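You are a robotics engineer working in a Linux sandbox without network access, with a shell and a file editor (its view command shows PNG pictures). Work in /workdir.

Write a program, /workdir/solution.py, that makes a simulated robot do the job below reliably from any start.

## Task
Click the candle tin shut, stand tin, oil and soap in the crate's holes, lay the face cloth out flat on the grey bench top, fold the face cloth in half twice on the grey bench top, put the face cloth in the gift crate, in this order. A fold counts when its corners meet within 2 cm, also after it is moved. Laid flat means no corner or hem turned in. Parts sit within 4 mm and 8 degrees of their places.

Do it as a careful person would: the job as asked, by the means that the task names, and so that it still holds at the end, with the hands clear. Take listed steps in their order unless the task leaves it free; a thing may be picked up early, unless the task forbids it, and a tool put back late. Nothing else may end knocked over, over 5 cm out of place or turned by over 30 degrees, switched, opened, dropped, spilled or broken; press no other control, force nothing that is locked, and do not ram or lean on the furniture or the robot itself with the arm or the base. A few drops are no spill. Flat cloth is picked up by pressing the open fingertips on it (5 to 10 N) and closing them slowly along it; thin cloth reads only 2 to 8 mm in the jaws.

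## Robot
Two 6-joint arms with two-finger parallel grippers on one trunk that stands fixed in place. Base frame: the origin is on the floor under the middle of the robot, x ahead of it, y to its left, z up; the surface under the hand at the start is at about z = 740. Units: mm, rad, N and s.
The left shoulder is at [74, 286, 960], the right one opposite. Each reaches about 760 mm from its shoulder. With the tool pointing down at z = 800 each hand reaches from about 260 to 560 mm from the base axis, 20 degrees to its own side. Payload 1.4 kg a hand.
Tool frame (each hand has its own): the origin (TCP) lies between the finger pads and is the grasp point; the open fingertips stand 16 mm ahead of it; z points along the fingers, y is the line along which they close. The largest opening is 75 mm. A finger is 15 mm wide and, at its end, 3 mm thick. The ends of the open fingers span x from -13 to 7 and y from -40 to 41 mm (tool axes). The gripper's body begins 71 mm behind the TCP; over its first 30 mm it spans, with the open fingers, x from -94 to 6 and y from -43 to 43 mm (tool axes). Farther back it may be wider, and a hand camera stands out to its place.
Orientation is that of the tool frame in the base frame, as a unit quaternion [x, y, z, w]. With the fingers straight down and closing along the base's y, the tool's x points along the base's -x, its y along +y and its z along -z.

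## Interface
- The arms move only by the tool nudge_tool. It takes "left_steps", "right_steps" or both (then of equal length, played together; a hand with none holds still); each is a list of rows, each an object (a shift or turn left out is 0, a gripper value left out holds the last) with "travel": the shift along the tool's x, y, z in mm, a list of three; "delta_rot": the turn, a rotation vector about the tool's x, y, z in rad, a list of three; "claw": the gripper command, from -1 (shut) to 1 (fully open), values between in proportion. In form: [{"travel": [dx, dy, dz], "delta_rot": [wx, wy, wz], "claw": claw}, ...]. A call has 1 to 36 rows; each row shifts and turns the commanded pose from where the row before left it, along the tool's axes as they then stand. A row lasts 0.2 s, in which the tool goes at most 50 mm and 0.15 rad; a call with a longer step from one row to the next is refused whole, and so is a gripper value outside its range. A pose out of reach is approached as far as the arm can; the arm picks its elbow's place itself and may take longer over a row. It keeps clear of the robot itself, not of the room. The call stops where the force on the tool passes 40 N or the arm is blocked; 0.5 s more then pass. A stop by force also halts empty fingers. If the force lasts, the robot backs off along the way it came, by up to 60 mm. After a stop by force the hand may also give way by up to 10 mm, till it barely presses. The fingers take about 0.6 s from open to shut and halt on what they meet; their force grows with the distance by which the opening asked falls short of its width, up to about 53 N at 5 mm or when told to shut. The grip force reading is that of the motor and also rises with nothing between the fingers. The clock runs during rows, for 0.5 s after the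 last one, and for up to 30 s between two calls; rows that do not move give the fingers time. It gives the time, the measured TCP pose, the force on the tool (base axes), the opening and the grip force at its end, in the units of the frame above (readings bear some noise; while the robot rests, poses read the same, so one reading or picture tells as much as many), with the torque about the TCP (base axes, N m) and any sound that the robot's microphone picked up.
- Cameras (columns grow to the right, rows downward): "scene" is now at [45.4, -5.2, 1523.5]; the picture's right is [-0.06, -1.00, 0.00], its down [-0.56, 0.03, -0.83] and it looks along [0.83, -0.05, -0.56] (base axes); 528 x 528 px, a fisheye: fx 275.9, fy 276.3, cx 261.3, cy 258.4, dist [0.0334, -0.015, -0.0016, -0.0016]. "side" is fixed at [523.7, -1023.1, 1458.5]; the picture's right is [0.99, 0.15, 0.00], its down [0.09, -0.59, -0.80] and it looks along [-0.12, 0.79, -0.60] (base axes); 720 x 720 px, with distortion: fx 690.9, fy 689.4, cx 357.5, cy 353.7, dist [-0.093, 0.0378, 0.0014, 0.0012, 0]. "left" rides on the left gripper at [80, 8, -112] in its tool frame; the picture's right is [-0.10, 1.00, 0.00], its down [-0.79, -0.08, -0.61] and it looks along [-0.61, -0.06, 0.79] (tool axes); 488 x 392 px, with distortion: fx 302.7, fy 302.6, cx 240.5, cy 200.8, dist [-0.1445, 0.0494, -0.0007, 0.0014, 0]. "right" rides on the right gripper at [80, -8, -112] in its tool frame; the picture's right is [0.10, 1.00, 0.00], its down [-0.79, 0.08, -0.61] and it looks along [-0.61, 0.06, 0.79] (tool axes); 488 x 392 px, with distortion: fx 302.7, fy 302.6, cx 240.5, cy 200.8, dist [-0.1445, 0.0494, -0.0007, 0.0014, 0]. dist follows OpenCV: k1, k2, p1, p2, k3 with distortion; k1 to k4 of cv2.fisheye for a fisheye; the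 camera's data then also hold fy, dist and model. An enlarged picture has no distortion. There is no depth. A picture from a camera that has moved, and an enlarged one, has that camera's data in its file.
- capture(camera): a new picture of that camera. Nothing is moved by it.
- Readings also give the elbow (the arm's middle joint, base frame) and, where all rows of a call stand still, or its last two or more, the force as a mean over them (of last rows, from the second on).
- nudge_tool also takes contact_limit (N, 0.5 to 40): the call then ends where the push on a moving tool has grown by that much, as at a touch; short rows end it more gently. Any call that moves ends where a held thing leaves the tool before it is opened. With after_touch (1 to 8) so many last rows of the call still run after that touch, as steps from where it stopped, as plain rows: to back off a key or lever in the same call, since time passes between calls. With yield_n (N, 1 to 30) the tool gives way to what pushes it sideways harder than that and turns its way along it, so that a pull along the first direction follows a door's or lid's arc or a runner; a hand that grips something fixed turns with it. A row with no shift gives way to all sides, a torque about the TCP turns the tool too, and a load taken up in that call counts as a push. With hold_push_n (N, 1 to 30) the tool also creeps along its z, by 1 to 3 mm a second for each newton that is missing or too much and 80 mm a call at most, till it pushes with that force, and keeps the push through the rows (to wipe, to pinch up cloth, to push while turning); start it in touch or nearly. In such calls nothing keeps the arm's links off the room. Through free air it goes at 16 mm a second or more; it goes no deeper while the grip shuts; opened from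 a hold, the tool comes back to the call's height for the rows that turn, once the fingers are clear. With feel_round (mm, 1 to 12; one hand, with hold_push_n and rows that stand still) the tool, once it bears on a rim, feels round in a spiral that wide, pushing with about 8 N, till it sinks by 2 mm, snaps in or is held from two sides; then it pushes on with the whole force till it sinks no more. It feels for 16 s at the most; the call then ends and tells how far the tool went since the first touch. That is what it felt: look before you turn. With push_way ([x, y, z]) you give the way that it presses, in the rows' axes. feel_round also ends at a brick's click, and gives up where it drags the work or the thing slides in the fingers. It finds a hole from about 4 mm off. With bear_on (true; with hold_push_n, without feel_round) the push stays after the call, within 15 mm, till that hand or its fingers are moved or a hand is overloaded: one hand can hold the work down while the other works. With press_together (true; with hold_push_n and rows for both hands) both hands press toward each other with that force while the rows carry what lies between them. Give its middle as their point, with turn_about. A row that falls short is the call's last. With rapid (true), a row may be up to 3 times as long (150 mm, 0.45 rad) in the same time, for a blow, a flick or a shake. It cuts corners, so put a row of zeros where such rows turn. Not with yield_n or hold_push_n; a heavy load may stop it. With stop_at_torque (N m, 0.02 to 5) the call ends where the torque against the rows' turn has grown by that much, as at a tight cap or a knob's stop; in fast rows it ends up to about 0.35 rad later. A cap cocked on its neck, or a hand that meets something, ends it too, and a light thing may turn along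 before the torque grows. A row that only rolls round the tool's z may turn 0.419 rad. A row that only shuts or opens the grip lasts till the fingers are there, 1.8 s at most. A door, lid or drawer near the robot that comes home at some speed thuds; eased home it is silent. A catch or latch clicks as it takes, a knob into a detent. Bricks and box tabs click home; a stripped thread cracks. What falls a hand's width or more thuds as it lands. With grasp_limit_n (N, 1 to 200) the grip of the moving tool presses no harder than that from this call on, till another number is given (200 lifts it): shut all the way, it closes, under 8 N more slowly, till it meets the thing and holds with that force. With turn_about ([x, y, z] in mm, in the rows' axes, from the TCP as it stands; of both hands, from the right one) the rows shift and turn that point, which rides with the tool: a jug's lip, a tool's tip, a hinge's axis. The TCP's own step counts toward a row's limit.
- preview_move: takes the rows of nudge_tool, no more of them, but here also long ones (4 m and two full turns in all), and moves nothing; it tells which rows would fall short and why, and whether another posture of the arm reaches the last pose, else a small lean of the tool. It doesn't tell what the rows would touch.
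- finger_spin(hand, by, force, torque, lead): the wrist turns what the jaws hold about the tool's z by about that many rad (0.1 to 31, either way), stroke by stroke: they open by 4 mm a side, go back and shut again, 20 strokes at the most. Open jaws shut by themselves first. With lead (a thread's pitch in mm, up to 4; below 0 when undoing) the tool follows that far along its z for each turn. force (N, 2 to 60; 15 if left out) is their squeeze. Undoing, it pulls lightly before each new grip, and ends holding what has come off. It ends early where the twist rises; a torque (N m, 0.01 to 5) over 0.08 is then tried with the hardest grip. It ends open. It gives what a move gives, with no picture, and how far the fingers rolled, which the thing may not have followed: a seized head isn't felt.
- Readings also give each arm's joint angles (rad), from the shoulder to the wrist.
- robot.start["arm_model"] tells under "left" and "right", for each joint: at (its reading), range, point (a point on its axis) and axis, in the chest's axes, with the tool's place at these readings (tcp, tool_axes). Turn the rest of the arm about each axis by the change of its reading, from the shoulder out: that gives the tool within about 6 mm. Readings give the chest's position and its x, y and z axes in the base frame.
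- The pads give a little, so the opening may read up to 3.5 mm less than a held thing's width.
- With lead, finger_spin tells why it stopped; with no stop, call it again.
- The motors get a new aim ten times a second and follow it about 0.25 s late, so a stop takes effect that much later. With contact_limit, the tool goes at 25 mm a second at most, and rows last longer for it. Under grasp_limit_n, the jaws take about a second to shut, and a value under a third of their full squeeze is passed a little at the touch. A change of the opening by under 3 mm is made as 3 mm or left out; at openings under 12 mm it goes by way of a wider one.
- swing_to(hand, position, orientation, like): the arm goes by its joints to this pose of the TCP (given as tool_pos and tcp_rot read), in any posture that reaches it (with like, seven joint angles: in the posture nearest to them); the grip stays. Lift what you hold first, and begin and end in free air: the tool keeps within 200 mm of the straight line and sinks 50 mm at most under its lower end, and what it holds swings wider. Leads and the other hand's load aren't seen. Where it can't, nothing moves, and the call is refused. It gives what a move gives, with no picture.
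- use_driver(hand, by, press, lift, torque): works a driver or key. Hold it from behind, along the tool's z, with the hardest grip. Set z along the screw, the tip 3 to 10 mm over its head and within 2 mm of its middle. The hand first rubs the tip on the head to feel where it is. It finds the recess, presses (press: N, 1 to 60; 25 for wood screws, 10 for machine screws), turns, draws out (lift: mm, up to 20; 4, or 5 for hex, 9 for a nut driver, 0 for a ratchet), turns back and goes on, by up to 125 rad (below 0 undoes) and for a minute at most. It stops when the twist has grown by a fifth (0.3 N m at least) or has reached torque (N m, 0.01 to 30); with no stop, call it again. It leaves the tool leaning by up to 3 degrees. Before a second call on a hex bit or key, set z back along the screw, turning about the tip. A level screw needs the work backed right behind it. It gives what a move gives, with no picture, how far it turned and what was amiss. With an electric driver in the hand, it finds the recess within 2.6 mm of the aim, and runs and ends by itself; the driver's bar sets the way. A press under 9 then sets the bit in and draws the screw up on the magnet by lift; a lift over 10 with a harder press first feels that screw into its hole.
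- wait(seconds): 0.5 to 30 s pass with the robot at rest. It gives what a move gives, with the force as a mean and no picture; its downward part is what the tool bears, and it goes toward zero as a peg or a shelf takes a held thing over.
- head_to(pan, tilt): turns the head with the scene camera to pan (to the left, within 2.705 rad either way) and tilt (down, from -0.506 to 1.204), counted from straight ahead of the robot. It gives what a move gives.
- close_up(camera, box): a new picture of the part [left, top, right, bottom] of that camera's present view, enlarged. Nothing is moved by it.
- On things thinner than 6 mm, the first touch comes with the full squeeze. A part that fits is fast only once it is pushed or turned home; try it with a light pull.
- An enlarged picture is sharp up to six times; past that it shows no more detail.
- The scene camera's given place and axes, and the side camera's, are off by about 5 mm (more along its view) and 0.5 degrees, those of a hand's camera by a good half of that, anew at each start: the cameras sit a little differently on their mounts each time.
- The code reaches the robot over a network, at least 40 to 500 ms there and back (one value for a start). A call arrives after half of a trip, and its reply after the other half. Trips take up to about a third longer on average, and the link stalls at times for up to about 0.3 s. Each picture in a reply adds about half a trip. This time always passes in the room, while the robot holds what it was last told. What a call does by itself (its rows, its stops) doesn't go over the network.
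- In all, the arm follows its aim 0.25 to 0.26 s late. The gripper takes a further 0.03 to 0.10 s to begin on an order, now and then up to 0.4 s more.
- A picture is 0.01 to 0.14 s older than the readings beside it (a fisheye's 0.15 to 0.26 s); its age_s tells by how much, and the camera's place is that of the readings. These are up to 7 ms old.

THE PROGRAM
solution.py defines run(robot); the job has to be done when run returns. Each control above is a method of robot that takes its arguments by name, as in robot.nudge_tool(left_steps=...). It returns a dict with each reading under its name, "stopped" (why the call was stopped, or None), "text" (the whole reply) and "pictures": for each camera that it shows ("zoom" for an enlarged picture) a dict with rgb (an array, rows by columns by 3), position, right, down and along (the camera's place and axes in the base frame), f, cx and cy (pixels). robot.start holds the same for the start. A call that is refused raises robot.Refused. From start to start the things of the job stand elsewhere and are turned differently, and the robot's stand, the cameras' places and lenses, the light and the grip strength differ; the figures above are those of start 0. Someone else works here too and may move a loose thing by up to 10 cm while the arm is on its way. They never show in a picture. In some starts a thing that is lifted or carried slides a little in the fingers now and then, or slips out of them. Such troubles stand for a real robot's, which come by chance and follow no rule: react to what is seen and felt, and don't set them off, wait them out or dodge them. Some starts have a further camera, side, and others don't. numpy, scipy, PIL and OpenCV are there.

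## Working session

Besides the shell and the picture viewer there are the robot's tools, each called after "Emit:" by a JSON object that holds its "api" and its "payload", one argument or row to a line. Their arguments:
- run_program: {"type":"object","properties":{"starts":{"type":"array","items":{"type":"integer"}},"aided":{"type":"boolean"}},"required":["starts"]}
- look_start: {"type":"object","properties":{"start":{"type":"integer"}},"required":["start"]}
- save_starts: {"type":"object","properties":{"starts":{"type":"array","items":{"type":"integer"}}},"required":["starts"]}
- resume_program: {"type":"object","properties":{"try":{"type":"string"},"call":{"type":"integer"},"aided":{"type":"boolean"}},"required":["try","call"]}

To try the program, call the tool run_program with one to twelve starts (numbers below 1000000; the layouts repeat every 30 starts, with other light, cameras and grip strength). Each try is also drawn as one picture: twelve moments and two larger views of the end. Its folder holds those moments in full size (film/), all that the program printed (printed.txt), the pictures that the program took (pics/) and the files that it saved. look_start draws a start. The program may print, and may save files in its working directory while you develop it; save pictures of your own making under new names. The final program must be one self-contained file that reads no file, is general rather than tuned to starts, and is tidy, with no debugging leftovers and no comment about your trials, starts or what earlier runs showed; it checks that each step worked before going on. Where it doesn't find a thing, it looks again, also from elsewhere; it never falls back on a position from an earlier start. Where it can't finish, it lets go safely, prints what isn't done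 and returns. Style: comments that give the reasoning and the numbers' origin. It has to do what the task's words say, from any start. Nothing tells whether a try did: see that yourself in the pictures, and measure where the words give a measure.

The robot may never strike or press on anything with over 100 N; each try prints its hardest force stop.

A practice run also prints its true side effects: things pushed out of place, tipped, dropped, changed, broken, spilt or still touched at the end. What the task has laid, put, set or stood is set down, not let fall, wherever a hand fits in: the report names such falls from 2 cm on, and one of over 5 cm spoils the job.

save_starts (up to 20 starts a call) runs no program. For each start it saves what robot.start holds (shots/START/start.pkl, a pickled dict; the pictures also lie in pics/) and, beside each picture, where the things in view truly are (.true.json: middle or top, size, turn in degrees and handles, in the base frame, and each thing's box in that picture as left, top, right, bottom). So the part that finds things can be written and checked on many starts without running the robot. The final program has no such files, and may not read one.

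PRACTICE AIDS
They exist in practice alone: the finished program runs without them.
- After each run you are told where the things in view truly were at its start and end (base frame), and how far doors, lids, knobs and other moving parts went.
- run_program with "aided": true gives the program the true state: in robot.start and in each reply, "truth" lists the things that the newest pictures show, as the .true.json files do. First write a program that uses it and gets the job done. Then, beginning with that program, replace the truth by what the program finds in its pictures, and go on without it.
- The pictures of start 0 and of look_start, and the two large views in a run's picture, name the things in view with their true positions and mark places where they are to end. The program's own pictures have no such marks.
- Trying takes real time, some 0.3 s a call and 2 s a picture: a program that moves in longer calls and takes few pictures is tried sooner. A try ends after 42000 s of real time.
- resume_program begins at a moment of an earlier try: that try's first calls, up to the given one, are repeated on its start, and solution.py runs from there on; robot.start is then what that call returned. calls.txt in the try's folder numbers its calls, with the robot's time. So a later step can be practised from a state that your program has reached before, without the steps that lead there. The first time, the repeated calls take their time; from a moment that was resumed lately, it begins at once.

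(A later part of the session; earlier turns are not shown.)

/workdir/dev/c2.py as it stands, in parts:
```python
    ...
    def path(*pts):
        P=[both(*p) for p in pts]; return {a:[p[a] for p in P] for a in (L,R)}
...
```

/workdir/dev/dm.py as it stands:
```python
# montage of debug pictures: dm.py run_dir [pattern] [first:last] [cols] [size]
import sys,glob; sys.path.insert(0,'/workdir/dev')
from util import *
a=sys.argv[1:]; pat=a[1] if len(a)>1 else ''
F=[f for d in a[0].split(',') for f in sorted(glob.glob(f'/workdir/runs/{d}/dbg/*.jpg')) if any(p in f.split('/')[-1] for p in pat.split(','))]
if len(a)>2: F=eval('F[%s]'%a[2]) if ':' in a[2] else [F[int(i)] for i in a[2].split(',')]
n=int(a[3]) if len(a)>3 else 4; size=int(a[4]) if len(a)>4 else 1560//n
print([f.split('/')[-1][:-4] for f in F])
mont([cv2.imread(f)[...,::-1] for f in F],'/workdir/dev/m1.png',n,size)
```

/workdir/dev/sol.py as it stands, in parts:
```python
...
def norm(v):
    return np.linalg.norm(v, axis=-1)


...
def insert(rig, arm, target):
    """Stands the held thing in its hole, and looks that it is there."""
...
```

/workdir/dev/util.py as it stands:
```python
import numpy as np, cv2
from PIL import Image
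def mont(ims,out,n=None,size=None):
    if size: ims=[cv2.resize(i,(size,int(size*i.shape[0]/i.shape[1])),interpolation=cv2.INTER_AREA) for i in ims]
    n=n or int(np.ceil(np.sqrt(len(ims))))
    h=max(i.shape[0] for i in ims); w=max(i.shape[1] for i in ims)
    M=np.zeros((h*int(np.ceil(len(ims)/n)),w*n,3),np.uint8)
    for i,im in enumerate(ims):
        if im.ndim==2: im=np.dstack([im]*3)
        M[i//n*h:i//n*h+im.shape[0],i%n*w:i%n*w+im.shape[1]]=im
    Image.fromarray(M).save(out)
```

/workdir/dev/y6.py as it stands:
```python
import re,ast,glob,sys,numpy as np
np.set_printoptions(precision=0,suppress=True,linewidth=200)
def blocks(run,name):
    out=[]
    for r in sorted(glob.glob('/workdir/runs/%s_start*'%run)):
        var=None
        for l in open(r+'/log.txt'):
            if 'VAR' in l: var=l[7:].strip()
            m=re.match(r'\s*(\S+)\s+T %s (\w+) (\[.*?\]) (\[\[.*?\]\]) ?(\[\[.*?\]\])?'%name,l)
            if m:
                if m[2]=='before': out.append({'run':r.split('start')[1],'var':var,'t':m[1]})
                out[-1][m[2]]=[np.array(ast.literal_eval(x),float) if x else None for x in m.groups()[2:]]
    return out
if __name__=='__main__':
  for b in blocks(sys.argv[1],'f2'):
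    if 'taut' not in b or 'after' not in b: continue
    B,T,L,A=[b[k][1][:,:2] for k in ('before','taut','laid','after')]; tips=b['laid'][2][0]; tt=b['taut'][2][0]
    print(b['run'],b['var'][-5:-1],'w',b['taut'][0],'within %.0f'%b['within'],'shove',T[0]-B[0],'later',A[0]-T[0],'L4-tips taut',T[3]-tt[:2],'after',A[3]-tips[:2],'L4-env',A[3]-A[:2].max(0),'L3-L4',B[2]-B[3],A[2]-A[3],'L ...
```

View /workdir/dev/m1.png

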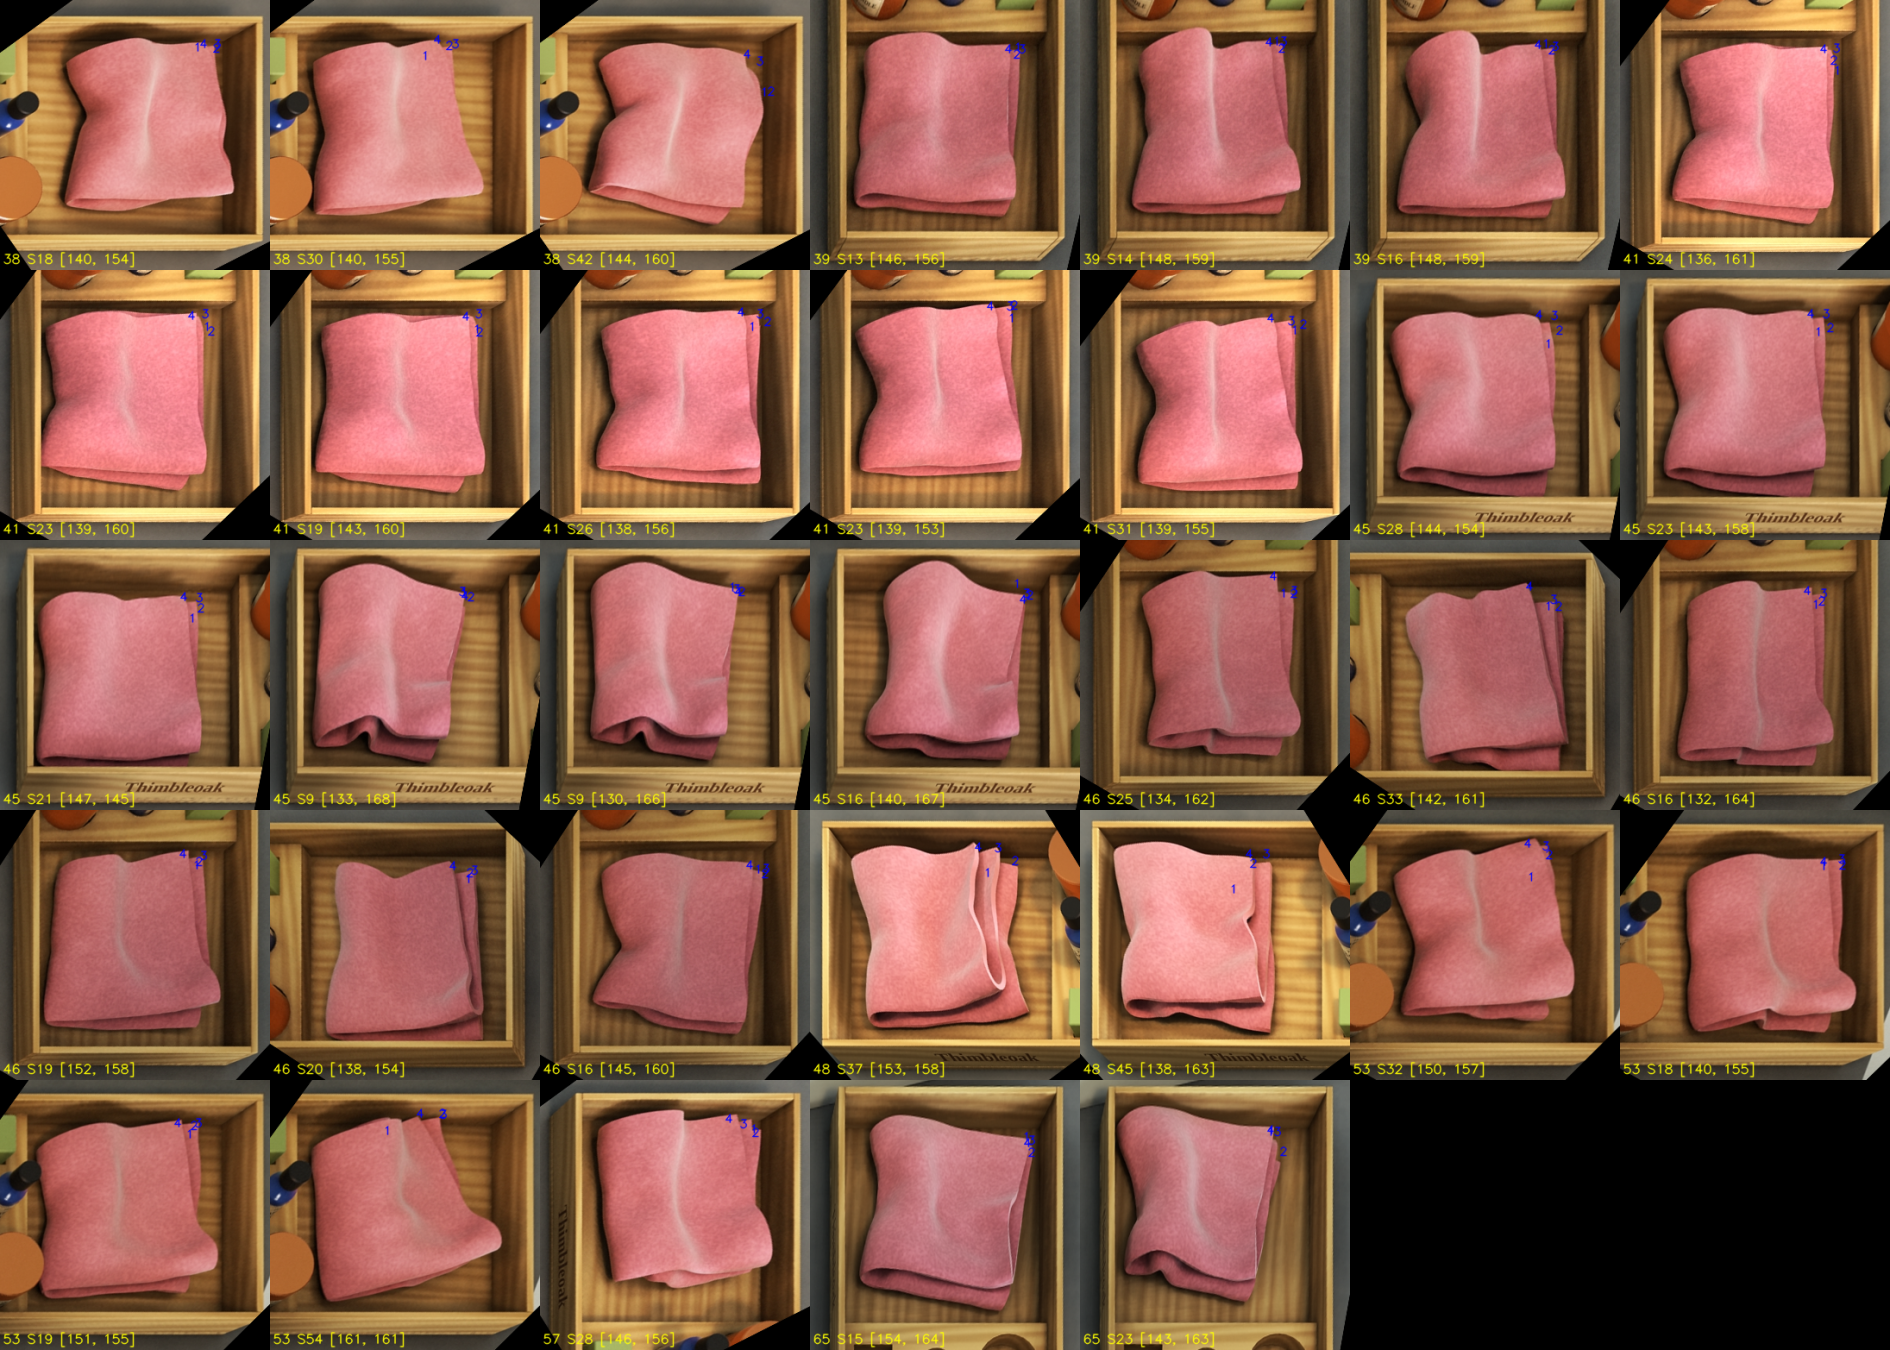

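```bash
cd /workdir && cat > dev/g3.py <<'E'
import sys; sys.path.insert(0,'dev')
from y6 import *
R=sys.argv[1]
print('F1: before-lengths, shift of lower L,R | res L,R | tips-lower at laid L,R | upper-tips after')
rows=[]
for b in blocks(R,'f1'):
    if 'after' not in b or 'laid' not in b: continue
    B,H,L,A=[b[k][1][:,:2] for k in ('before','hung','laid','after')]; t=b['laid'][2][:,:2]
    r=np.r_[A[0]-A[3],A[1]-A[2],A[3]-H[3],A[2]-H[2],A[0]-t[0],A[1]-t[1],t[0]-H[3],t[1]-H[2],np.linalg.norm(B[0]-B[1])-296,np.linalg.norm(B[2]-B[3])-296,np.linalg.norm(A[0]-A[1])-296]; rows.append(r)
    print(b['run'],b['laid'][0],'res',r[:4],'lowmove',r[4:8],'land',r[8:12],'aim',r[12:16],'hems',r[16:])
print(np.mean(rows,0).round(1)); print(np.std(rows,0).round(1))
rows=[]
for b in blocks(R,'f2'):
    if 'after' not in b or 'laid' not in b: continue
    B,P,L,A=[b[k][1][:,:2] for k in ('before','pinched','laid','after')]; t=b['laid'][2][0,:2]; tp=b['pinched'][2][0,:2]
    r=np.r_[A[:2].mean(0)-B[:2].mean(0),A[2:].mean(0)-A[:2].mean(0),A[1]-A[0],A[2]-A[3],B[2]-B[3],A[2:].mean(0)-t,tp-B[2:].mean(0),t-B[:2].mean(0)]; rows.append(r)
    print(b['run'],b['laid'][0],'shift',r[:2],'miss',r[2:4],'L2-L1',r[4:6],'L3-L4',r[6:8],'was',r[8:10],'land',r[10:12],'grip',r[12:14],'aim',r[14:16])
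np.set_printoptions(precision=1); print(np.mean(rows,0).round(1)); print(np.std(rows,0).round(1))
E
python3 dev/g3.py 035; grep -h SEEN1 runs/035_*/log.txt | cut -c8-
```

```text
F1: before-lengths, shift of lower L,R | res L,R | tips-lower at laid L,R | upper-tips after
38 [5. 3.] res [  7. -14.  -2.   0.] lowmove [0. 0. 5. 0.] land [ 47.  12.  54. -10.] aim [-40. -26. -51.  10.] hems [ -7.  -5. -15.]
38 [5. 5.] res [ 3. -8. -1. -4.] lowmove [ 0.  0.  1. -1.] land [ 49.  15.  43. -14.] aim [-46. -23. -43.   9.] hems [ 4. -1. -3.]
38 [5. 4.] res [  7. -14.  -1.  -3.] lowmove [ 1. -1. -2. -1.] land [ 50.   8.  45. -10.] aim [-42. -23. -48.   6.] hems [ 4. -1. -9.]
39 [4. 3.] res [  7. -14. -10.  -7.] lowmove [-1.  1.  4.  1.] land [ 54.  16.  40. -13.] aim [-48. -29. -46.   7.] hems [ 0.  0. -7.]
41 [4. 4.] res [ 16. -13.  -7.  -6.] lowmove [0. 0. 0. 0.] land [ 61.  10.  35. -15.] aim [-45. -23. -42.   9.] hems [ 4. -1. -5.]
41 [3. 4.] res [  8. -11.   2.  -9.] lowmove [ 1.  0.  4. -1.] land [ 56.   9.  45. -19.] aim [-47. -20. -39.   9.] hems [ 1. -5. -4.]
45 [3. 3.] res [  9. -13.   5.  -7.] lowmove [0. 0. 4. 0.] land [ 64.  11.  55. -15.] aim [-55. -24. -46.   8.] hems [ 1. -4. -7.]
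45 [4. 4.] res [  6. -21.   3.  -4.] lowmove [0. 0. 9. 1.] land [61. 11. 59. -6.] aim [-55. -32. -47.   3.] hems [  0.   2. -17.]
45 [4. 4.] res [ 13. -15.  -9.  -8.] lowmove [0. 0. 3. 0.] land [ 67.  12.  42. -14.] aim [-54. -27. -48.   6.] hems [ 2. -2. -7.]
46 [4. 4.] res [-5. -8.  5. -3.] lowmove [0. 1. 1. 0.] land [ 47.  16.  47. -13.] aim [-52. -23. -41.  10.] hems [ 1. -1. -6.]
46 [4. 4.] res [  7. -12.   4.  -3.] lowmove [1. 1. 0. 0.] land [51. 14. 50. -9.] aim [-43. -25. -46.   6.] hems [  3.  -3. -10.]
46 [4. 4.] res [  4. -10.   2.  -5.] lowmove [0. 0. 0. 0.] land [ 52.  16.  45. -13.] aim [-48. -26. -43.   8.] hems [ 2. -7. -3.]
48 [4. 4.] res [  8. -11.  -8.  -4.] lowmove [ 0.  0. -2.  0.] land [ 52.  12.  42. -12.] aim [-44. -23. -52.   8.] hems [ 1.  1. -5.]
48 [4. 4.] res [ 5. -8.  3. -6.] lowmove [ 0.  0.  3. -1.] land [ 52.  16.  48. -15.] aim [-47. -24. -42.   8.] hems [ 1. -4. -4.]
53 [4. 4.] res [  4. -12.   6.  -6.] lowmove [-4.  2.  4.  1.] land [ 41.  11.  52. -16.] aim [-41. -21. -42.  11.] hems [ 2. -2. -4.]
53 [4. 4.] res [ 10. -14.   2.  -8.] lowmove [0. 0. 2. 0.] land [ 53.   9.  49. -16.] aim [-43. -23. -45.   8.] hems [ 1. -2. -5.]
57 [4. 4.] res [ 1. -8.  0. -4.] lowmove [ 0.  0.  2. -1.] land [ 43.  13.  41. -18.] aim [-42. -21. -39.  13.] hems [ 0. -1. -2.]
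65 [4. 4.] res [  8. -15.  -1.  -8.] lowmove [ 0.  0.  1. -2.] land [ 46.  15.  43. -17.] aim [-38. -30. -43.   7.] hems [-8.  1. -7.]
65 [4. 4.] res [  0. -15.   9.  14.] lowmove [0. 0. 5. 2.] land [39. 15. 53.  3.] aim [-39. -30. -39.  13.] hems [ -6.   1. -29.]
[  6. -12.   0.  -4.  -0.   0.   2.  -0.  52.  13.  47. -13. -46. -25. -44.   8.   0.  -2.  -8.]
[4. 3. 5. 5. 1. 1. 3. 1. 7. 3. 6. 5. 5. 3. 4. 2. 3. 2. 6.]
38 [6.] shift [-8.  0.] miss [-10.   1.] L2-L1 [ 1. -2.] L3-L4 [8. 6.] was [13.  8.] land [38. 73.] grip [ 14. -72.] aim [-55. -72.]
38 [6.] shift [-10.   0.] miss [-10.   6.] L2-L1 [ 4. -4.] L3-L4 [1. 4.] was [15.  6.] land [40. 76.] grip [ 16. -73.] aim [-58. -70.]
39 [7.] shift [-10.   0.] miss [2. 2.] L2-L1 [ 6. -8.] L3-L4 [11.  7.] was [14.  6.] land [44. 76.] grip [ 14. -76.] aim [-52. -74.]
41 [7.] shift [-8.  2.] miss [-15.  12.] L2-L1 [ 6. -3.] L3-L4 [ 6. 10.] was [14. 16.] land [39. 78.] grip [ 14. -74.] aim [-62. -64.]
41 [8.] shift [-8. -0.] miss [-14.  10.] L2-L1 [9. 2.] L3-L4 [14.  6.] was [11.  8.] land [42. 77.] grip [ 14. -74.] aim [-64. -68.]
45 [8.] shift [-8. -3.] miss [-12.  11.] L2-L1 [8. 5.] L3-L4 [9. 9.] was [13. 10.] land [38. 80.] grip [ 14. -82.] aim [-57. -72.]
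45 [5.] shift [-14.  -5.] miss [-4.  1.] L2-L1 [4. 2.] L3-L4 [-2.  6.] was [21.  5.] land [30. 76.] grip [ 10. -80.] aim [-48. -80.]
46 [6.] shift [-10.  -1.] miss [-9.  8.] L2-L1 [3. 6.] L3-L4 [15. -3.] was [ 8. -4.] land [38. 76.] grip [ 15. -75.] aim [-58. -70.]
46 [7.] shift [-8. -1.] miss [-8.  9.] L2-L1 [2. 5.] L3-L4 [13.  3.] was [12.  7.] land [38. 78.] grip [ 17. -76.] aim [-52. -70.]
46 [8.] shift [-9. -0.] miss [-9.  6.] L2-L1 [5. 3.] L3-L4 [13.  2.] was [9. 4.] land [38. 76.] grip [ 18. -74.] aim [-56. -70.]
48 [7.] shift [-8.  2.] miss [-12.   3.] L2-L1 [ 3. -6.] L3-L4 [12.  6.] was [11.  8.] land [40. 75.] grip [ 18. -75.] aim [-60. -70.]
48 [8.] shift [-9.  1.] miss [-14.   2.] L2-L1 [6. 3.] L3-L4 [12.  4.] was [8. 5.] land [38. 72.] grip [ 17. -70.] aim [-61. -68.]
53 [7.] shift [-12.   2.] miss [-10.   3.] L2-L1 [6. 8.] L3-L4 [9. 4.] was [11.  4.] land [36. 76.] grip [ 20. -62.] aim [-57. -71.]
53 [6.] shift [-10.  -2.] miss [-6.  4.] L2-L1 [8. 3.] L3-L4 [11.  8.] was [13. 11.] land [40. 73.] grip [ 14. -70.] aim [-56. -72.]
57 [7.] shift [-10.   2.] miss [-6.  3.] L2-L1 [5. 1.] L3-L4 [10. -1.] was [8. 1.] land [41. 74.] grip [ 18. -70.] aim [-58. -68.]
65 [6.] shift [-10.  -1.] miss [2. 6.] L2-L1 [ 9. -3.] L3-L4 [-1.  6.] was [16.  6.] land [40. 73.] grip [ 14. -66.] aim [-48. -68.]
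[ -9.4  -0.2  -8.2   5.4   5.3   0.8   8.8   4.8  12.3   6.3  38.7  75.5  15.5 -73.2 -56.3 -70.4]
[1.7 1.9 4.8 3.6 2.3 4.4 5.1 3.3 3.3 4.2 2.9 2.2 2.4 4.7 4.3 3.4]
SEEN1 [[-4, 0], [-12, -5], [-10, 0], [1, 3]]
SEEN1 [[-3, 3], [-7, 2], [-4, 2], [-4, 1]]
SEEN1 [[-8, -3], [-9, 1], [-12, 2], [-10, 4]]
SEEN1 [[-2, 5], [-2, 5], [-10, 5], [-8, 3]]
SEEN1 [[-5, 5], [-1, 8], [-11, 6], [-9, 6]]
SEEN1 [[-12, 3], [-10, 6], [-17, 6], [-17, 5]]
SEEN1 [[-20, 4], [-11, 6], [-9, 8], [-15, 8]]
SEEN1 [[-4, 0], [-5, 1], [-12, 4], [-8, 5]]
SEEN1 [[-8, -3], [-5, 0], [-13, 3], [-8, 1]]
SEEN1 [[-1, 0], [-7, 2], [-12, 3], [-5, 2]]
SEEN1 [[-6, 2], [-4, 3], [-9, 2], [-6, 1]]
SEEN1 [[-4, 1], [-4, 6], [-9, 2], [0, 3]]
SEEN1 [[-7, -1], [-6, 4], [-5, 2], [1, 4]]
SEEN1 [[-8, 1], [-6, 4], [-7, 4], [-3, 3]]
SEEN1 [[1, 5], [-4, -1], [-5, 1], [1, 2]]
SEEN1 [[-5, -12], [-5, 0], [0, 1], [1, 2]]
```

```bash
cd /workdir && sed -n '/CHECKPOINT cal/,$p' runs/035_start42/log.txt | head -60 | cut -c1-170; ls runs/035_start42/dbg | sed -n 20,50p | tr '\n' ' '; grep -h seated runs/035_*/log.txt | cut -c8-70 | sort -k2,3 | column -c 200
```

```text
  53.0 CHECKPOINT cal call 42
  54.2 crate [ 626.5 -103.8  740. ] [-156.    0.] 0.95 moved [-0.2 -0.1]
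  54.2 locate oil [ 334.4 -215.7  740. ] [-0.1  0. ] score 0.71 share 0.55
  54.2 locate oil [ 324.9 -202.7  753.8] [135.  90. 180.] score 0.40
  54.2 locate soap [ 355.1 -115.3  740. ] [4.9 0. ] score 1.11 share 0.66
  54.2 locate open tin [429.9 201.4 740. ] [-1.2  0. ] score 1.05 share 0.53
  54.2 locate lid [430.9 202.2 740. ] [-1.6  0. ] score 0.68 share 0.26
  54.2 locate lid [372.7  86.  740. ] [1.2 0. ] score 1.16 share 0.74
  54.2 transfer lid left [372.7  86.  758.5] [1.2 0.  0. ] -> [429.9 201.4 798.5] [-1.2 -0.  -0. ] 0.00
  60.5 locate lid [367.9  86.8 740.5] [1.6 0. ] score 1.18 share 0.69
  65.9 gripped lid 55.40 off [ 0.6  0.8 -0.6] [ 0.9 -0.3 -0.5]
  67.3 hold lid 0.81 shift [-0.3  0.5  1.5] lean 0.78 [0.1 0.1 0.3]
  69.1 hold lid 0.81 shift [-0.1  0.3  0.1] lean 0.61 [0.3 0.1 0.3]
  69.1 locate open tin [426.6 202.1 737.6] [-2.3  0. ] score 1.08 share 0.50
  69.1 seat open tin 0.79 shift [-3.3  0.7 -2.4] [-1.1  0. ]
  78.3 entered lid 4 [ 0.2  8.7 -2.1] [ 0.6 -0.5  3.3] 0.19 [-0.2  0.   5.9]
  81.0 pushed 11 [-0.3 -0.5 -0.9] [ 1.5 -0.6 13.4] 
  83.6 pushed 19 [-0.2 -0.1 -2.2] [-0.2  0.5 18.5] snap
  85.6 pushed 1.00 [0.8 0.2 1.9] [-2.   0.2  2.1] snap
  92.9 crate [ 626.7 -103.6  740. ] [-156.    0.] 0.95 moved [0.2 0.2]
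  92.9 locate oil [ 334.4 -215.7  740. ] [-0.1  0. ] score 0.71 share 0.55
  92.9 locate oil [ 324.9 -202.7  753.8] [135.  90. 180.] score 0.39
  92.9 transfer tin left [429.9 201.4 794. ] [-1.2 -0.  -0. ] -> [366.7  23.6 794. ] [3. 0. 0.] 0.88
  98.6 locate tin [428.2 202.5 741.1] [-2.2  0. ] score 1.04 share 0.57
 104.1 gripped tin 55.40 off [-0.2 -0.6 -0.3] [0.  0.3 1.9]
 105.5 hold tin 0.56 shift [ 0.5  0.1 -0.6] lean 1.11 [0.1 0.1 0.2]
 107.7 hold tin 0.61 shift [-0.7 -0.2 -0.1] lean 0.15 [0.1 0.1 0.2]
 112.1 pushed 2.00 [-0.6  0.3 -5.9] [-0.4  0.5 -0.3] snap
 120.2 crate [ 626.5 -103.8  740. ] [-156.    0.] 0.95 moved [-0.2 -0.2]
 120.2 locate oil [ 334.4 -215.7  740. ] [-0.1  0. ] score 0.71 share 0.54
 120.2 locate oil [ 324.9 -202.7  753.8] [135.  90. 180.] score 0.40
 120.2 transfer tin right [364.3  24.3 794.7] [-42.1   8.6   0. ] -> [ 561.  -199.6  799.7] [69.   8.6  0. ] 0.22
 126.2 locate tin [364.7  27.8 743. ] [-42.5   0. ] score 1.11 share 0.55
 131.4 gripped tin 55.20 off [-0.4  0.8 -1.1] [ 0.3  0.4 -0.5]
 132.9 hold tin 0.65 shift [-0.2  0.1  0.5] lean 0.59 [0.1 0.1 0.1]
 137.1 hold tin 0.47 shift [-0.3 -0.5 -0.6] lean 0.40 [0.1 0.2 0.2]
 137.1 seat crate 0.90 shift [ 2.   3.8 -0.4] [0.3 0.9]
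 139.7 seat crate 0.92 shift [-5.2  2.4 -4.9] [0.4 0.9]
 139.7   aim [ -6.9  -1.7 -10.8] -0.27
 147.1 entered tin 4 [ 1.4  4.7 -7.7] [ 0.  -1.6  3.6] 0.75 [3.2 0.9 3.5]
 150.3 seated tin 0.26 [2.7 0.2 3. ] 0.79
 150.3 trouble the tin is not seen standing in its hole
 156.6 crate [ 625.  -104.5  740. ] [-156.3    0. ] 0.90 moved [-1.5 -0.7]
 156.6 locate oil [ 334.4 -215.7  740. ] [-0.2  0. ] score 0.72 share 0.57
 156.6 locate oil [ 324.9 -202.3  753.8] [135.  90. 180.] score 0.40
 156.6 locate tin [254.4  90.9 740. ] [0. 0.] score 0.10
 156.6 locate tin [260.3  53.7 767.7] [-90.  90. 180.] score 0.15
 156.6 locate tin [255.3 540.7 740. ] [0. 0.] score 0.06
 156.6 locate tin [258.2 514.6 767.7] [-90.  90. 180.] score 0.14
 156.6 locate tin [252.2 366.3 740. ] [0. 0.] score 0.07
 156.6 locate tin [255.9 334.2 767.7] [-90.  90. 180.] score 0.14
 156.6 locate tin [ 543.6 -215.   740. ] [0. 0.] score 0.06
 156.6 locate tin [ 573.8 -212.7  767.7] [ 22.5  90.  180. ] score 0.13
 166.5 locate tin [247.3  97.3 740. ] [0. 0.] score 0.06
 166.5 locate tin [255.2  64.5 767.7] [-90.  90. 180.] score 0.10
 175.5 locate tin [270.6 321.7 740. ] [0. 0.] score 0.15
 175.5 locate tin [267.  289.2 767.7] [-90.  90. 180.] score 0.22
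 175.5 locate tin [ 579.  -277.7  740. ] [0. 0.] score 0.21
 175.5 locate tin [ 596.6 -249.8  767.7] [ 22.5  90.  180. ] score 0.23
 181.7 CLOTH area 0.28 sides [237.  94. 191. 107.] true 0.27 [ 93. 158. 223.  11.] 814.00
020_lid.jpg 021_lid.jpg 022_lid.jpg 023_lid.jpg 024_lid.jpg 025_lid.jpg 026_lid.jpg 027_lid.jpg 028_lid.jpg 029_open_tin.jpg 030_crate.jpg 031_oil.jpg 032_tin.jpg 033_tin.jpg 034_tin.jpg 035_tin.jpg 036_tin.jpg 037_tin.jpg 038_tin.jpg 039_crate.jpg 040_oil.jpg 041_tin.jpg 042_tin.jpg 043_tin.jpg 044_tin.jpg 045_tin.jpg 046_tin.jpg 047_tin.jpg 048_crate.jpg 049_crate.jpg 050_tin.jpg bash: column: command not found
```

```bash
cd /workdir && cat src/20_camera.py
```

```text
# ----------------------------------------------------------------- cameras
# Hue range (degrees) and least strength of each colour, in log-chroma about the bench's grey:
# that takes out the cameras' casts and the shading.
COLOURS = {"pink": (-25, 12, 0.2), "copper": (14, 44, 0.3), "wood": (30, 56, 0.25),
           "dark copper": (14, 31, 0.4), "green": (58, 125, 0.16), "blue": (-165, -110, 0.3)}


def camera_pose(picture):
    return pose(picture["position"], np.array([picture["right"], picture["down"], picture["along"]], float).T)


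def depth_in(mask):
    """Each pixel's distance from the outside of a mask."""
    return cv2.distanceTransform(mask.astype(np.uint8), cv2.DIST_L2, 5)


def grown(mask, pixels):
    return depth_in(~mask) <= pixels


def blobs(mask):
    """The connected parts of a mask as (area, centre, label), largest first, and the labels' image."""
    n, labels, stats, centres = cv2.connectedComponentsWithStats(mask.astype(np.uint8))
    return sorted([(stats[i, 4], centres[i], i) for i in range(1, n)], key=lambda b: -b[0]), labels


def painted(outlines, shape):
    mask = np.zeros(shape, np.uint8)
    for corners in outlines:
        hull = cv2.convexHull(np.clip(corners, -2e4, 2e4).astype(np.float32))
        cv2.fillConvexPoly(mask, np.round(hull * 8).astype(np.int32), 1, shift=3)
    return mask > 0


class View:
    """A picture with the true pose T of its camera, whose axes are right, down and along.
    `screens` are convex bodies, each given by its corners, that hide what lies behind them."""

    def __init__(self, picture, T, bench=None, screens=()):
        self.rgb = np.asarray(picture["rgb"], np.float32)
        self.shape, self.size = self.rgb.shape[:2], np.array(self.rgb.shape[1::-1])
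        self.focal = np.array([picture["f"], picture.get("fy", picture["f"])], float)
        self.centre = np.array([picture["cx"], picture["cy"]]) - 0.5       # from a pixel's corner to its middle
        self.fisheye = picture.get("model") == "fisheye"
        k = np.asarray(picture.get("dist", np.zeros(5)), float)
        self.radial = np.r_[k[[3, 2, 1, 0]] if self.fisheye else k[[4, 1, 0]], 1]
        self.tangential = np.zeros(2) if self.fisheye else k[[3, 2]]
        self.T, self.bench, self.screens = T, bench, list(screens)

    @property
    def eye(self):
        return self.T[:3, 3]

    def distort(self, xy):
        r2 = np.minimum((xy ** 2).sum(-1, keepdims=True), 2.5)      # the polynomial holds only so far out
        return xy * (np.polyval(self.radial, r2) + 2 * (xy @ self.tangential)[..., None]) + self.tangential * r2

    def pixels(self, points):
        local = (np.asarray(points, float) - self.eye) @ self.T[:3, :3]
        if self.fisheye:
            xy = unit(local[..., :2]) * np.arctan2(norm(local[..., :2]), local[..., 2])[..., None]
        else:
            xy = local[..., :2] / np.maximum(local[..., 2:], 1.0)
        return self.distort(xy) * self.focal + self.centre

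    def rays(self, pixels):
        seen = (np.asarray(pixels, float) - self.centre) / self.focal
        xy = seen.copy()
        for _ in range(8):
            xy += seen - self.distort(xy)
        local = at_height(unit(xy) * np.sin(norm(xy))[..., None], np.cos(norm(xy))) if self.fisheye \
            else unit(at_height(xy, 1.0))
        return local @ self.T[:3, :3].T

    def on_level(self, pixels, z):
        rays = self.rays(pixels)
        return self.eye + rays * (z - self.eye[2]) / np.minimum(rays[..., 2:], -1e-2)

    def scale(self, point):
        """Pixels per mm at a point."""
        return min(norm(self.pixels(point + self.T[:3, 0]) - self.pixels(point)), self.focal[0] / 50)

    def box(self, point, half):
        """The part of the picture, of the picture's own shape, with `half` mm to both sides of a point."""
        reach = min(half * self.scale(point) / self.size[0], 0.49) * self.size
        centre = np.clip(self.pixels(point), reach + 1, self.size - reach - 1)
        return np.r_[centre - reach, centre + reach]

    def within(self, pixels, margin=3):
        return ((pixels >= margin) & (pixels <= self.size - 1 - margin)).all(-1)

    def sample(self, image, pixels):
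        grid = pixels.reshape(-1, pixels.shape[-2], 2).astype(np.float32)
        values = cv2.remap(np.asarray(image, np.float32), grid[..., 0], grid[..., 1], cv2.INTER_LINEAR,
                           borderMode=cv2.BORDER_REPLICATE)
        return values.reshape(pixels.shape[:-1] + image.shape[2:])

    def silhouette(self, bodies):
        return painted([self.pixels(corners) for corners in bodies], self.shape)

    def over_bench(self, margin):
        """The mask of the pixels that look at the bench top, widened by `margin` mm."""
        if self.bench is None:
            return np.ones(self.shape, bool)
        n = self.size // 4
        grid = np.stack(np.meshgrid(np.arange(n[0]), np.arange(n[1])), -1) * 4 + 1.5
        beyond = (abs(apply(inv(self.bench), self.on_level(grid, TABLE))[..., :2]) - BENCH).max(-1)
        return cv2.resize(beyond.astype(np.float32), tuple(self.size)) < margin

    @cached_property
    def screened(self):
        return grown(self.silhouette(self.screens), 4)

    @cached_property
    def veiled(self):
        """The pixels in which a screen or the cloth may hide a thing."""
        return self.screened | (depth_in(self.mask("pink")) > 3)

    @cached_property
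    def tones(self):
        """Hue, strength of colour and lightness, each against the bench's grey."""
        smooth = cv2.GaussianBlur(self.rgb, (0, 0), 0.8)
        r, g, b = np.moveaxis(np.log(smooth + 8), -1, 0)
        chroma, light = np.dstack([r - (g + b) / 2, 0.866 * (g - b)]), smooth.mean(2)
        dull = (norm(chroma) < 0.25) & (light > 50) & (light < 175)
        top = dull & self.over_bench(-10) & ~self.screened
        dull = top if top.sum() > 1500 else dull
        if dull.any():
            chroma, light = chroma - np.median(chroma[dull], 0), light / np.median(light[dull])
        return np.degrees(bearing(chroma)), norm(chroma), light

    def mask(self, colour):
        hue, strength, light = self.tones
        if colour == "grey":
            found = (strength < 0.15) & (light > 0.6) & (light < 1.4)
        elif colour == "cream":
            found = (strength < 0.45) & (light > 1.5) & (hue > 20) & (hue < 130)
        elif colour == "black":
            found = light < 0.4
        else:
            low, high, least = COLOURS[colour]
            found = (hue > low) & (hue < high) & (strength > least)
        return found & ~self.screened

    def hidden(self, points, solids):
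        """Which points lie outside the picture, are veiled, or lie behind one of the solids."""
        pixels = self.pixels(points)
        steps = np.r_[2:100:3, 100:260:10][:, None, None]       # a crate's wall is 6 mm thick
        sight = points + np.minimum(steps, norm(self.eye - points)[:, None]) * unit(self.eye - points)
        return (~self.within(pixels) | (self.sample(self.veiled, pixels) > 0)
                | (distance(sight, solids).min(0) < -0.3))


# ------------------------------------------------- finding things in a view

def slide(view, evidence, bodies, reach):
    """Slides the silhouette of `bodies` by up to `reach` pixels to where the evidence (+1 for the
    thing's colour, -1 for bare bench) fills it and ends round it. Gives the shift and the score."""
    outlines = [np.clip(view.pixels(corners), -400, 900) for corners in bodies]
    low, high = np.vstack(outlines).min(0), np.vstack(outlines).max(0)
    rim, reach = max(2, int(0.1 * (high - low).min())), int(reach) + 1
    low, high = low.astype(int) - rim - 1, high.astype(int) + rim + 2
    inside = painted([o - low for o in outlines], tuple((high - low)[::-1]))
    window, shown = [cv2.warpAffine(image.astype(np.float32), np.c_[np.eye(2), reach - low], tuple(high - low + 2 * reach))
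                     for image in (evidence, ~view.veiled)]
    area = max((inside * shown[reach:-reach, reach:-reach]).sum(), 0.3 * inside.sum(), 1)
    template = np.float32((1.5 * inside - 0.5 * grown(inside, rim)) / area)
    _, score, _, at = cv2.minMaxLoc(cv2.matchTemplate(window, template, cv2.TM_CCORR))
    return np.array(at, float) - reach, score


def slide_onto(view, evidence, thing, T, reach):
    """The pose, level with T and within about `reach` mm of it, that suits the evidence best."""
    score = 0.0
    for share in (1.0, 0.25):       # twice, since the silhouette changes with the place
        middle = apply(T, thing.middle)
        shift, score = slide(view, evidence, thing.bodies(T), min(share * reach * view.scale(middle), 150))
        T = shifted(T, view.on_level(view.pixels(middle) + shift, middle[2]) - middle)
    return T, score


def edges_of(view, thing, T):
    """Points on a thing's edges in its own frame, their directions, and which are on its outline.
    The outline runs so that the thing lies to its right in the picture."""
    spacing = max(1.2, 5 / view.scale(T[:3, 3]), thing.radius / 25)
    hulls = []
    for hull in thing.hulls:
        pixels = view.pixels(apply(T, hull)) if not view.fisheye else apply(inv(view.T) @ T, hull)
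        if view.fisheye:
            pixels = 300 * pixels[:, :2] / pixels[:, 2:]
        hulls.append(hull[cv2.convexHull(pixels.astype(np.float32), returnPoints=False)[:, 0]])
    outlines = [cv2.convexHull(view.pixels(apply(T, hull)).astype(np.float32)) for hull in hulls]
    pieces = []
    for k, corners in enumerate(hulls + list(thing.lines)):
        points, ways = along_loop(corners, spacing)
        keep = np.ones(len(points), bool)
        if k < len(hulls):
            for other in outlines[:k] + outlines[k + 1:]:
                keep &= [cv2.pointPolygonTest(other, tuple(map(float, p)), False) < 0
                         for p in view.pixels(apply(T, points))]
        pieces.append((points[keep], ways[keep], np.full(keep.sum(), k < len(hulls))))
    return [np.concatenate(column) for column in zip(*pieces)]


def visible_edges(view, thing, T, solids):
    """The edge points that show, in the thing's frame and in the picture, with their normals
    there, and which are on the outline."""
    points, ways, outer = edges_of(view, thing, T)
    keep = ~view.hidden(apply(T, points), list(solids) + (thing.solids(T) if thing is CRATE else []))
    pixels = view.pixels(apply(T, points[keep]))
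    normals = unit(view.pixels(apply(T, points[keep] + 0.1 * ways[keep])) - pixels)[:, ::-1] * (1, -1)
    return points[keep], pixels, normals, outer[keep]


def snap_edges(view, thing, T, solids, reach):
    """The pose, level with T and within about `reach` mm of it, with the most of its edges on the
    picture's. A fit alone would take one edge of a thin wall for the other."""
    points, pixels, normals, _ = visible_edges(view, thing, T, solids)
    if len(points) < 10:
        return T
    middle, light = apply(T, points.mean(0)), cv2.GaussianBlur(np.log(view.rgb.mean(2) + 8), (0, 0), 1.2)
    steps = np.linspace(-reach, reach, 41) * view.scale(middle)
    shifts = np.stack(np.meshgrid(steps, steps), -1).reshape(-1, 1, 2)
    slopes = abs((view.sample(np.dstack(np.gradient(light)[::-1]), pixels + shifts) * normals).sum(-1))
    best = shifts[np.argmax((slopes / (slopes + 0.03)).mean(1)), 0]
    return shifted(T, view.on_level(view.pixels(middle) + best, middle[2]) - middle)


def edge_offsets(view, evidence, pixels, normals, outer, window):
    """How far along each normal the nearest strong edge lies, and how clear it is: where the
    evidence drops, or, without it, where the picture changes. On an outline the change of colour
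    counts for more than that of lightness, which shadows and the bench's edge have too."""
    image = view.rgb if evidence is None else 60 * evidence
    steps = np.arange(-3 * window - 2, 3 * window + 2.1, 0.5)
    sideways = normals[:, ::-1] * (1, -1)
    profiles = np.mean([view.sample(image, (pixels + s * sideways)[:, None] + steps[:, None] * normals[:, None])
                        for s in (-1.5, -0.5, 0.5, 1.5)], 0)
    slope = gaussian_filter1d(profiles, 1.5, axis=1, order=1)
    if evidence is None:
        strength = norm(slope - 0.75 * outer[:, None, None] * slope.mean(-1, keepdims=True)) / np.sqrt(3)
    else:
        strength = np.maximum(-slope, 0)
    weights = strength ** 3 * np.exp(-0.5 * (steps / window) ** 2) + 1e-9
    total = weights.sum(1)
    return weights @ steps / total, total / (total + 30)        # half weight at about 2 levels a step


# A pose, the share of the visible edge points that agree with it, and its covariance.
Fit = namedtuple("Fit", "T share covariance")


def fit_edges(view, thing, T, spread, solids=(), evidence=None, window=4.0):
    """Refines a pose until the thing's edges lie on those of the picture. `spread` tells how far
    it may shift along (mm) and turn about (rad) its own axes. The wide first rounds follow the
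    outline in `evidence`. Glass mirrors the bench at its foot and along its sides, so there only
    the upper part's colour counts, and the outline may seem 0.3 mm wider or narrower."""
    spread = np.maximum(np.r_[spread, 0.3 if thing.glass else 0], 1e-5)
    centre = pose(thing.middle)

    def moved(x):
        return T @ centre @ pose(x[..., :3], rotmat(x[..., 3:6])) @ inv(centre)

    x = np.zeros(7)
    windows = [w for w in (20, 13, 8, 5, 4, 3, 2.5, 2, 1.5, 1.5, 1.2, 1, 1, 1) if w <= window]
    for w in windows:
        now, rough = moved(x), evidence is not None and w > 2.5
        points, _, _, outer = edges = visible_edges(view, thing, now, solids)
        keep = outer & (points[:, 2] > 40 * thing.glass - 1) | (not rough)
        points, pixels, normals, outer = [column[keep] for column in edges]
        if len(points) < 10:
            return Fit(now, 0.0, np.diag(spread[:6] ** 2))
        offsets, clear = edge_offsets(view, evidence if rough else None, pixels, normals, outer, w)
        nudged = view.pixels(apply(moved(x + np.diag(spread) * 1e-3), points))
        J = ((nudged - pixels) * normals).sum(-1).T * 1e3
        J[:, 6] = spread[6] * view.scale(now[:3, 3]) * outer
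        offsets -= J[:, 6] * x[6] / spread[6]
        step = np.zeros(7)
        for _ in range(5):
            # Neighbouring points err alike, so each counts as if it were off by the window's width.
            weights = clear / (1 + ((offsets - J @ step) / (0.5 * w)) ** 2) / w ** 2 / (1 + 5 * thing.glass)
            doubt = inv((J.T * weights) @ J + np.eye(7))
            step = doubt @ ((J.T * weights) @ offsets - x / spread)
        x += step * spread
        share = np.mean(clear * (abs(offsets - J @ step) < 0.7))
    show(view, apply(moved(x), points), thing.name, share)  #D
    return Fit(moved(x), share, (doubt * spread * spread[:, None])[:6, :6])


def plan_view(view, image, centre, half, cell, z=TABLE):
    """An image as seen from straight above: rows run along x, columns along y."""
    steps = np.arange(-half, half + cell / 2, cell)
    grid = at_height(np.stack(np.meshgrid(steps, steps, indexing="ij"), -1) + centre[:2], z)
    pixels = view.pixels(grid)
    values = view.sample(image, pixels)
    return (values.T * view.within(pixels, 0).T).T, grid


def best_rectangle(scores, grid, half):
    """The pose of the rectangle with these half sizes that holds the most of a plan view's scores."""
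    cell, middle = norm(grid[0, 1] - grid[0, 0]), (len(grid) - 1) / 2
    size = tuple(int(2 * h / cell) // 2 * 2 + 1 for h in half[::-1])
    tries = []
    for yaw in np.radians(np.arange(-90, 90, 2.0)):
        R = turn(2, yaw)[:2, :2]
        back = np.c_[R.T, middle - R.T @ (middle, middle)]
        turned = cv2.warpAffine(scores.astype(np.float32), back, scores.shape,
                                flags=cv2.WARP_INVERSE_MAP | cv2.INTER_LINEAR)
        _, score, _, at = cv2.minMaxLoc(cv2.blur(turned, size, borderType=cv2.BORDER_CONSTANT))
        tries.append((score, yaw, grid.mean((0, 1))[:2] + R @ (np.array(at[::-1]) - middle) * cell))
    score, yaw, xy = max(tries, key=lambda t: t[0])
    return standing(xy, yaw), score
```

```bash
cd /workdir && grep -h seated runs/035_*/log.txt | awk '{print $3,$4}' | sort | awk '{a[$1]=a[$1]" "$2} END{for(k in a)print k,a[k]}'; cat src/15_things.py; python3 dev/dm.py 035_start42 _ 46:54 4 400
```

```text
oil  0.39 0.56 0.62 0.63 0.66 0.69 0.73 0.73 0.76 0.76
tin  0.26 0.75 0.75 0.76 0.76 0.77 0.80 0.86 0.86 0.87 0.88
soap  0.67 0.67 0.72 0.77 0.77 0.79 0.80 0.86 0.87 0.89


# ------------------------------------------------------------------ things

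def ring(radius, z, at=(0, 0), n=48):
    return at_height(at + radius * heading(np.arange(n) * 2 * np.pi / n), z)


def rectangle(half_x, half_y, z, at=(0, 0)):
    return at_height(at + np.array([(-1, -1), (1, -1), (1, 1), (-1, 1)]) * (half_x, half_y), z)


def rounded_cube(size, r):
    grid = np.stack(np.meshgrid(*[(0, 0.4, 1)] * 3), -1).reshape(-1, 3)[1:]
    corner = size / 2 - r + r * unit(grid)
    return np.vstack([corner * (a, b, c) for a in (-1, 1) for b in (-1, 1) for c in (-1, 1)]) + UP * size / 2


def along_loop(corners, spacing):
    """Evenly spaced points on a closed polygon, and its direction at each."""
    sides = np.roll(corners, -1, 0) - corners
    ends = np.cumsum(norm(sides))
    n = max(int(ends[-1] / spacing), 8)
    at = (np.arange(n) + 0.5) * ends[-1] / n
    i = np.searchsorted(ends, at)
    return corners[i] + sides[i] - unit(sides[i]) * (ends[i] - at)[:, None], unit(sides[i])


class Thing:
    """A rigid thing; its frame is at the middle of its foot. `hulls` are its convex pieces, which
    make its outline in a picture, and `lines` the closed edges that may show within that outline."""

    def __init__(self, name, colour, hulls, lines=(), square=False, glass=False):
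        self.name, self.colour, self.hulls, self.lines = name, colour, hulls, lines
        self.square, self.glass = square, glass
        corners = np.vstack(hulls)
        self.radius, self.height = corners[:, 0].max(), corners[:, 2].max()
        self.middle = UP * self.height / 2

    def bodies(self, T):
        return [apply(T, hull) for hull in self.hulls]

    def solids(self, T):
        r = self.radius
        if self.square:
            return [solid(T, (-r, r), (-r, r), (0, self.height))]
        if lean_of(T) > 0.6:
            return [solid(standing(T[:2, 3], bearing(T[:2, 2]), T[2, 3]), (0, self.height), (-r, r), (-r, r))]
        return [solid(T, z=(0, self.height), radius=r)]

    def spheres(self):
        reach = self.radius * (1.3 if self.square else 1.0) - 3
        centres = np.vstack([ring(reach, z, n=12) for z in (3, self.height / 2, self.height - 3)])
        return np.c_[centres, np.full(len(centres), 3.0)]


class Crate(Thing):
    """The crate's x points from the cloth's bay to the block with the holes."""
    X, Y, RIM, WALL, FLOOR = 142.0, 102.0, 40.0, 6.0, 5.0
    BLOCK_X, BLOCK_TOP = 60.0, 22.0

    def __init__(self):
        x, y, w, top = self.X, self.Y, self.WALL, self.BLOCK_TOP
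        block = rectangle((x - w - self.BLOCK_X) / 2, y - w, top, ((x - w + self.BLOCK_X) / 2, 0))
        lines = [rectangle(x, y, self.RIM), rectangle(x - w, y - w, self.RIM), block,
                 ring(27.75, top, HOLES["tin"]), ring(14.75, top, HOLES["oil"]),
                 rectangle(17.8, 17.8, top, HOLES["soap"])]
        super().__init__("crate", "wood", [np.vstack([rectangle(x, y, 0), lines[0]])], lines)

    def solids(self, T):
        x, y, w, high = self.X, self.Y, self.WALL, (0, self.RIM)
        return [solid(T, (-x, x), (-y, y), (0, self.FLOOR)),
                solid(T, (self.BLOCK_X, x), (-y, y), (0, self.BLOCK_TOP)),
                solid(T, (-x, w - x), (-y, y), high), solid(T, (x - w, x), (-y, y), high),
                solid(T, (-x, x), (-y, w - y), high), solid(T, (-x, x), (y - w, y), high)]


# All sizes, and the holes' places in the crate's frame, were measured in enlarged pictures.
# The holes leave 0.75 mm all round each thing.
HOLES = {"tin": np.array([98.0, 60.0]), "oil": np.array([98.0, -7.0]), "soap": np.array([98.0, -66.0])}
CRATE = Crate()
BAY = np.array([(CRATE.BLOCK_X - CRATE.X + CRATE.WALL) / 2, 0.0, CRATE.FLOOR])
LID_SEAT = 40.0                     # the height of the lid's rim on the shut tin
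TIN_BODY = np.vstack([ring(26.1, 0), ring(26.85, 0.8), ring(26.85, 40.3)])
LID_SKIN = np.vstack([ring(27.7, 0), ring(27.7, 12.1), ring(26.8, 13.0)])
LID = Thing("lid", "copper", [LID_SKIN])
OPEN_TIN = Thing("open tin", "copper", [TIN_BODY, np.vstack([ring(25.8, 40), ring(25.8, 49.5)])], [ring(23.85, 50)])
TIN = Thing("tin", "copper", [TIN_BODY, LID_SKIN + UP * LID_SEAT])
OIL = Thing("oil", "blue", [np.vstack([ring(12.8, 0), ring(13.8, 1), ring(13.8, 51), ring(8.3, 60)]),
                            np.vstack([ring(9.65, 62), ring(9.65, 75.1), ring(8.8, 76)])], glass=True)
SOAP = Thing("soap", "green", [rounded_cube(34, 2.1)], square=True)
BENCH = np.array([265.0, 540.0])    # half its depth and length; its frame's x points to the wall
BENCH_TOP = Thing("bench", "grey", [rectangle(*BENCH, 0)])
['047_tin', '048_crate', '049_crate', '050_tin', '051_tin', '052_crate', '053_oil', '054_cloth']
```

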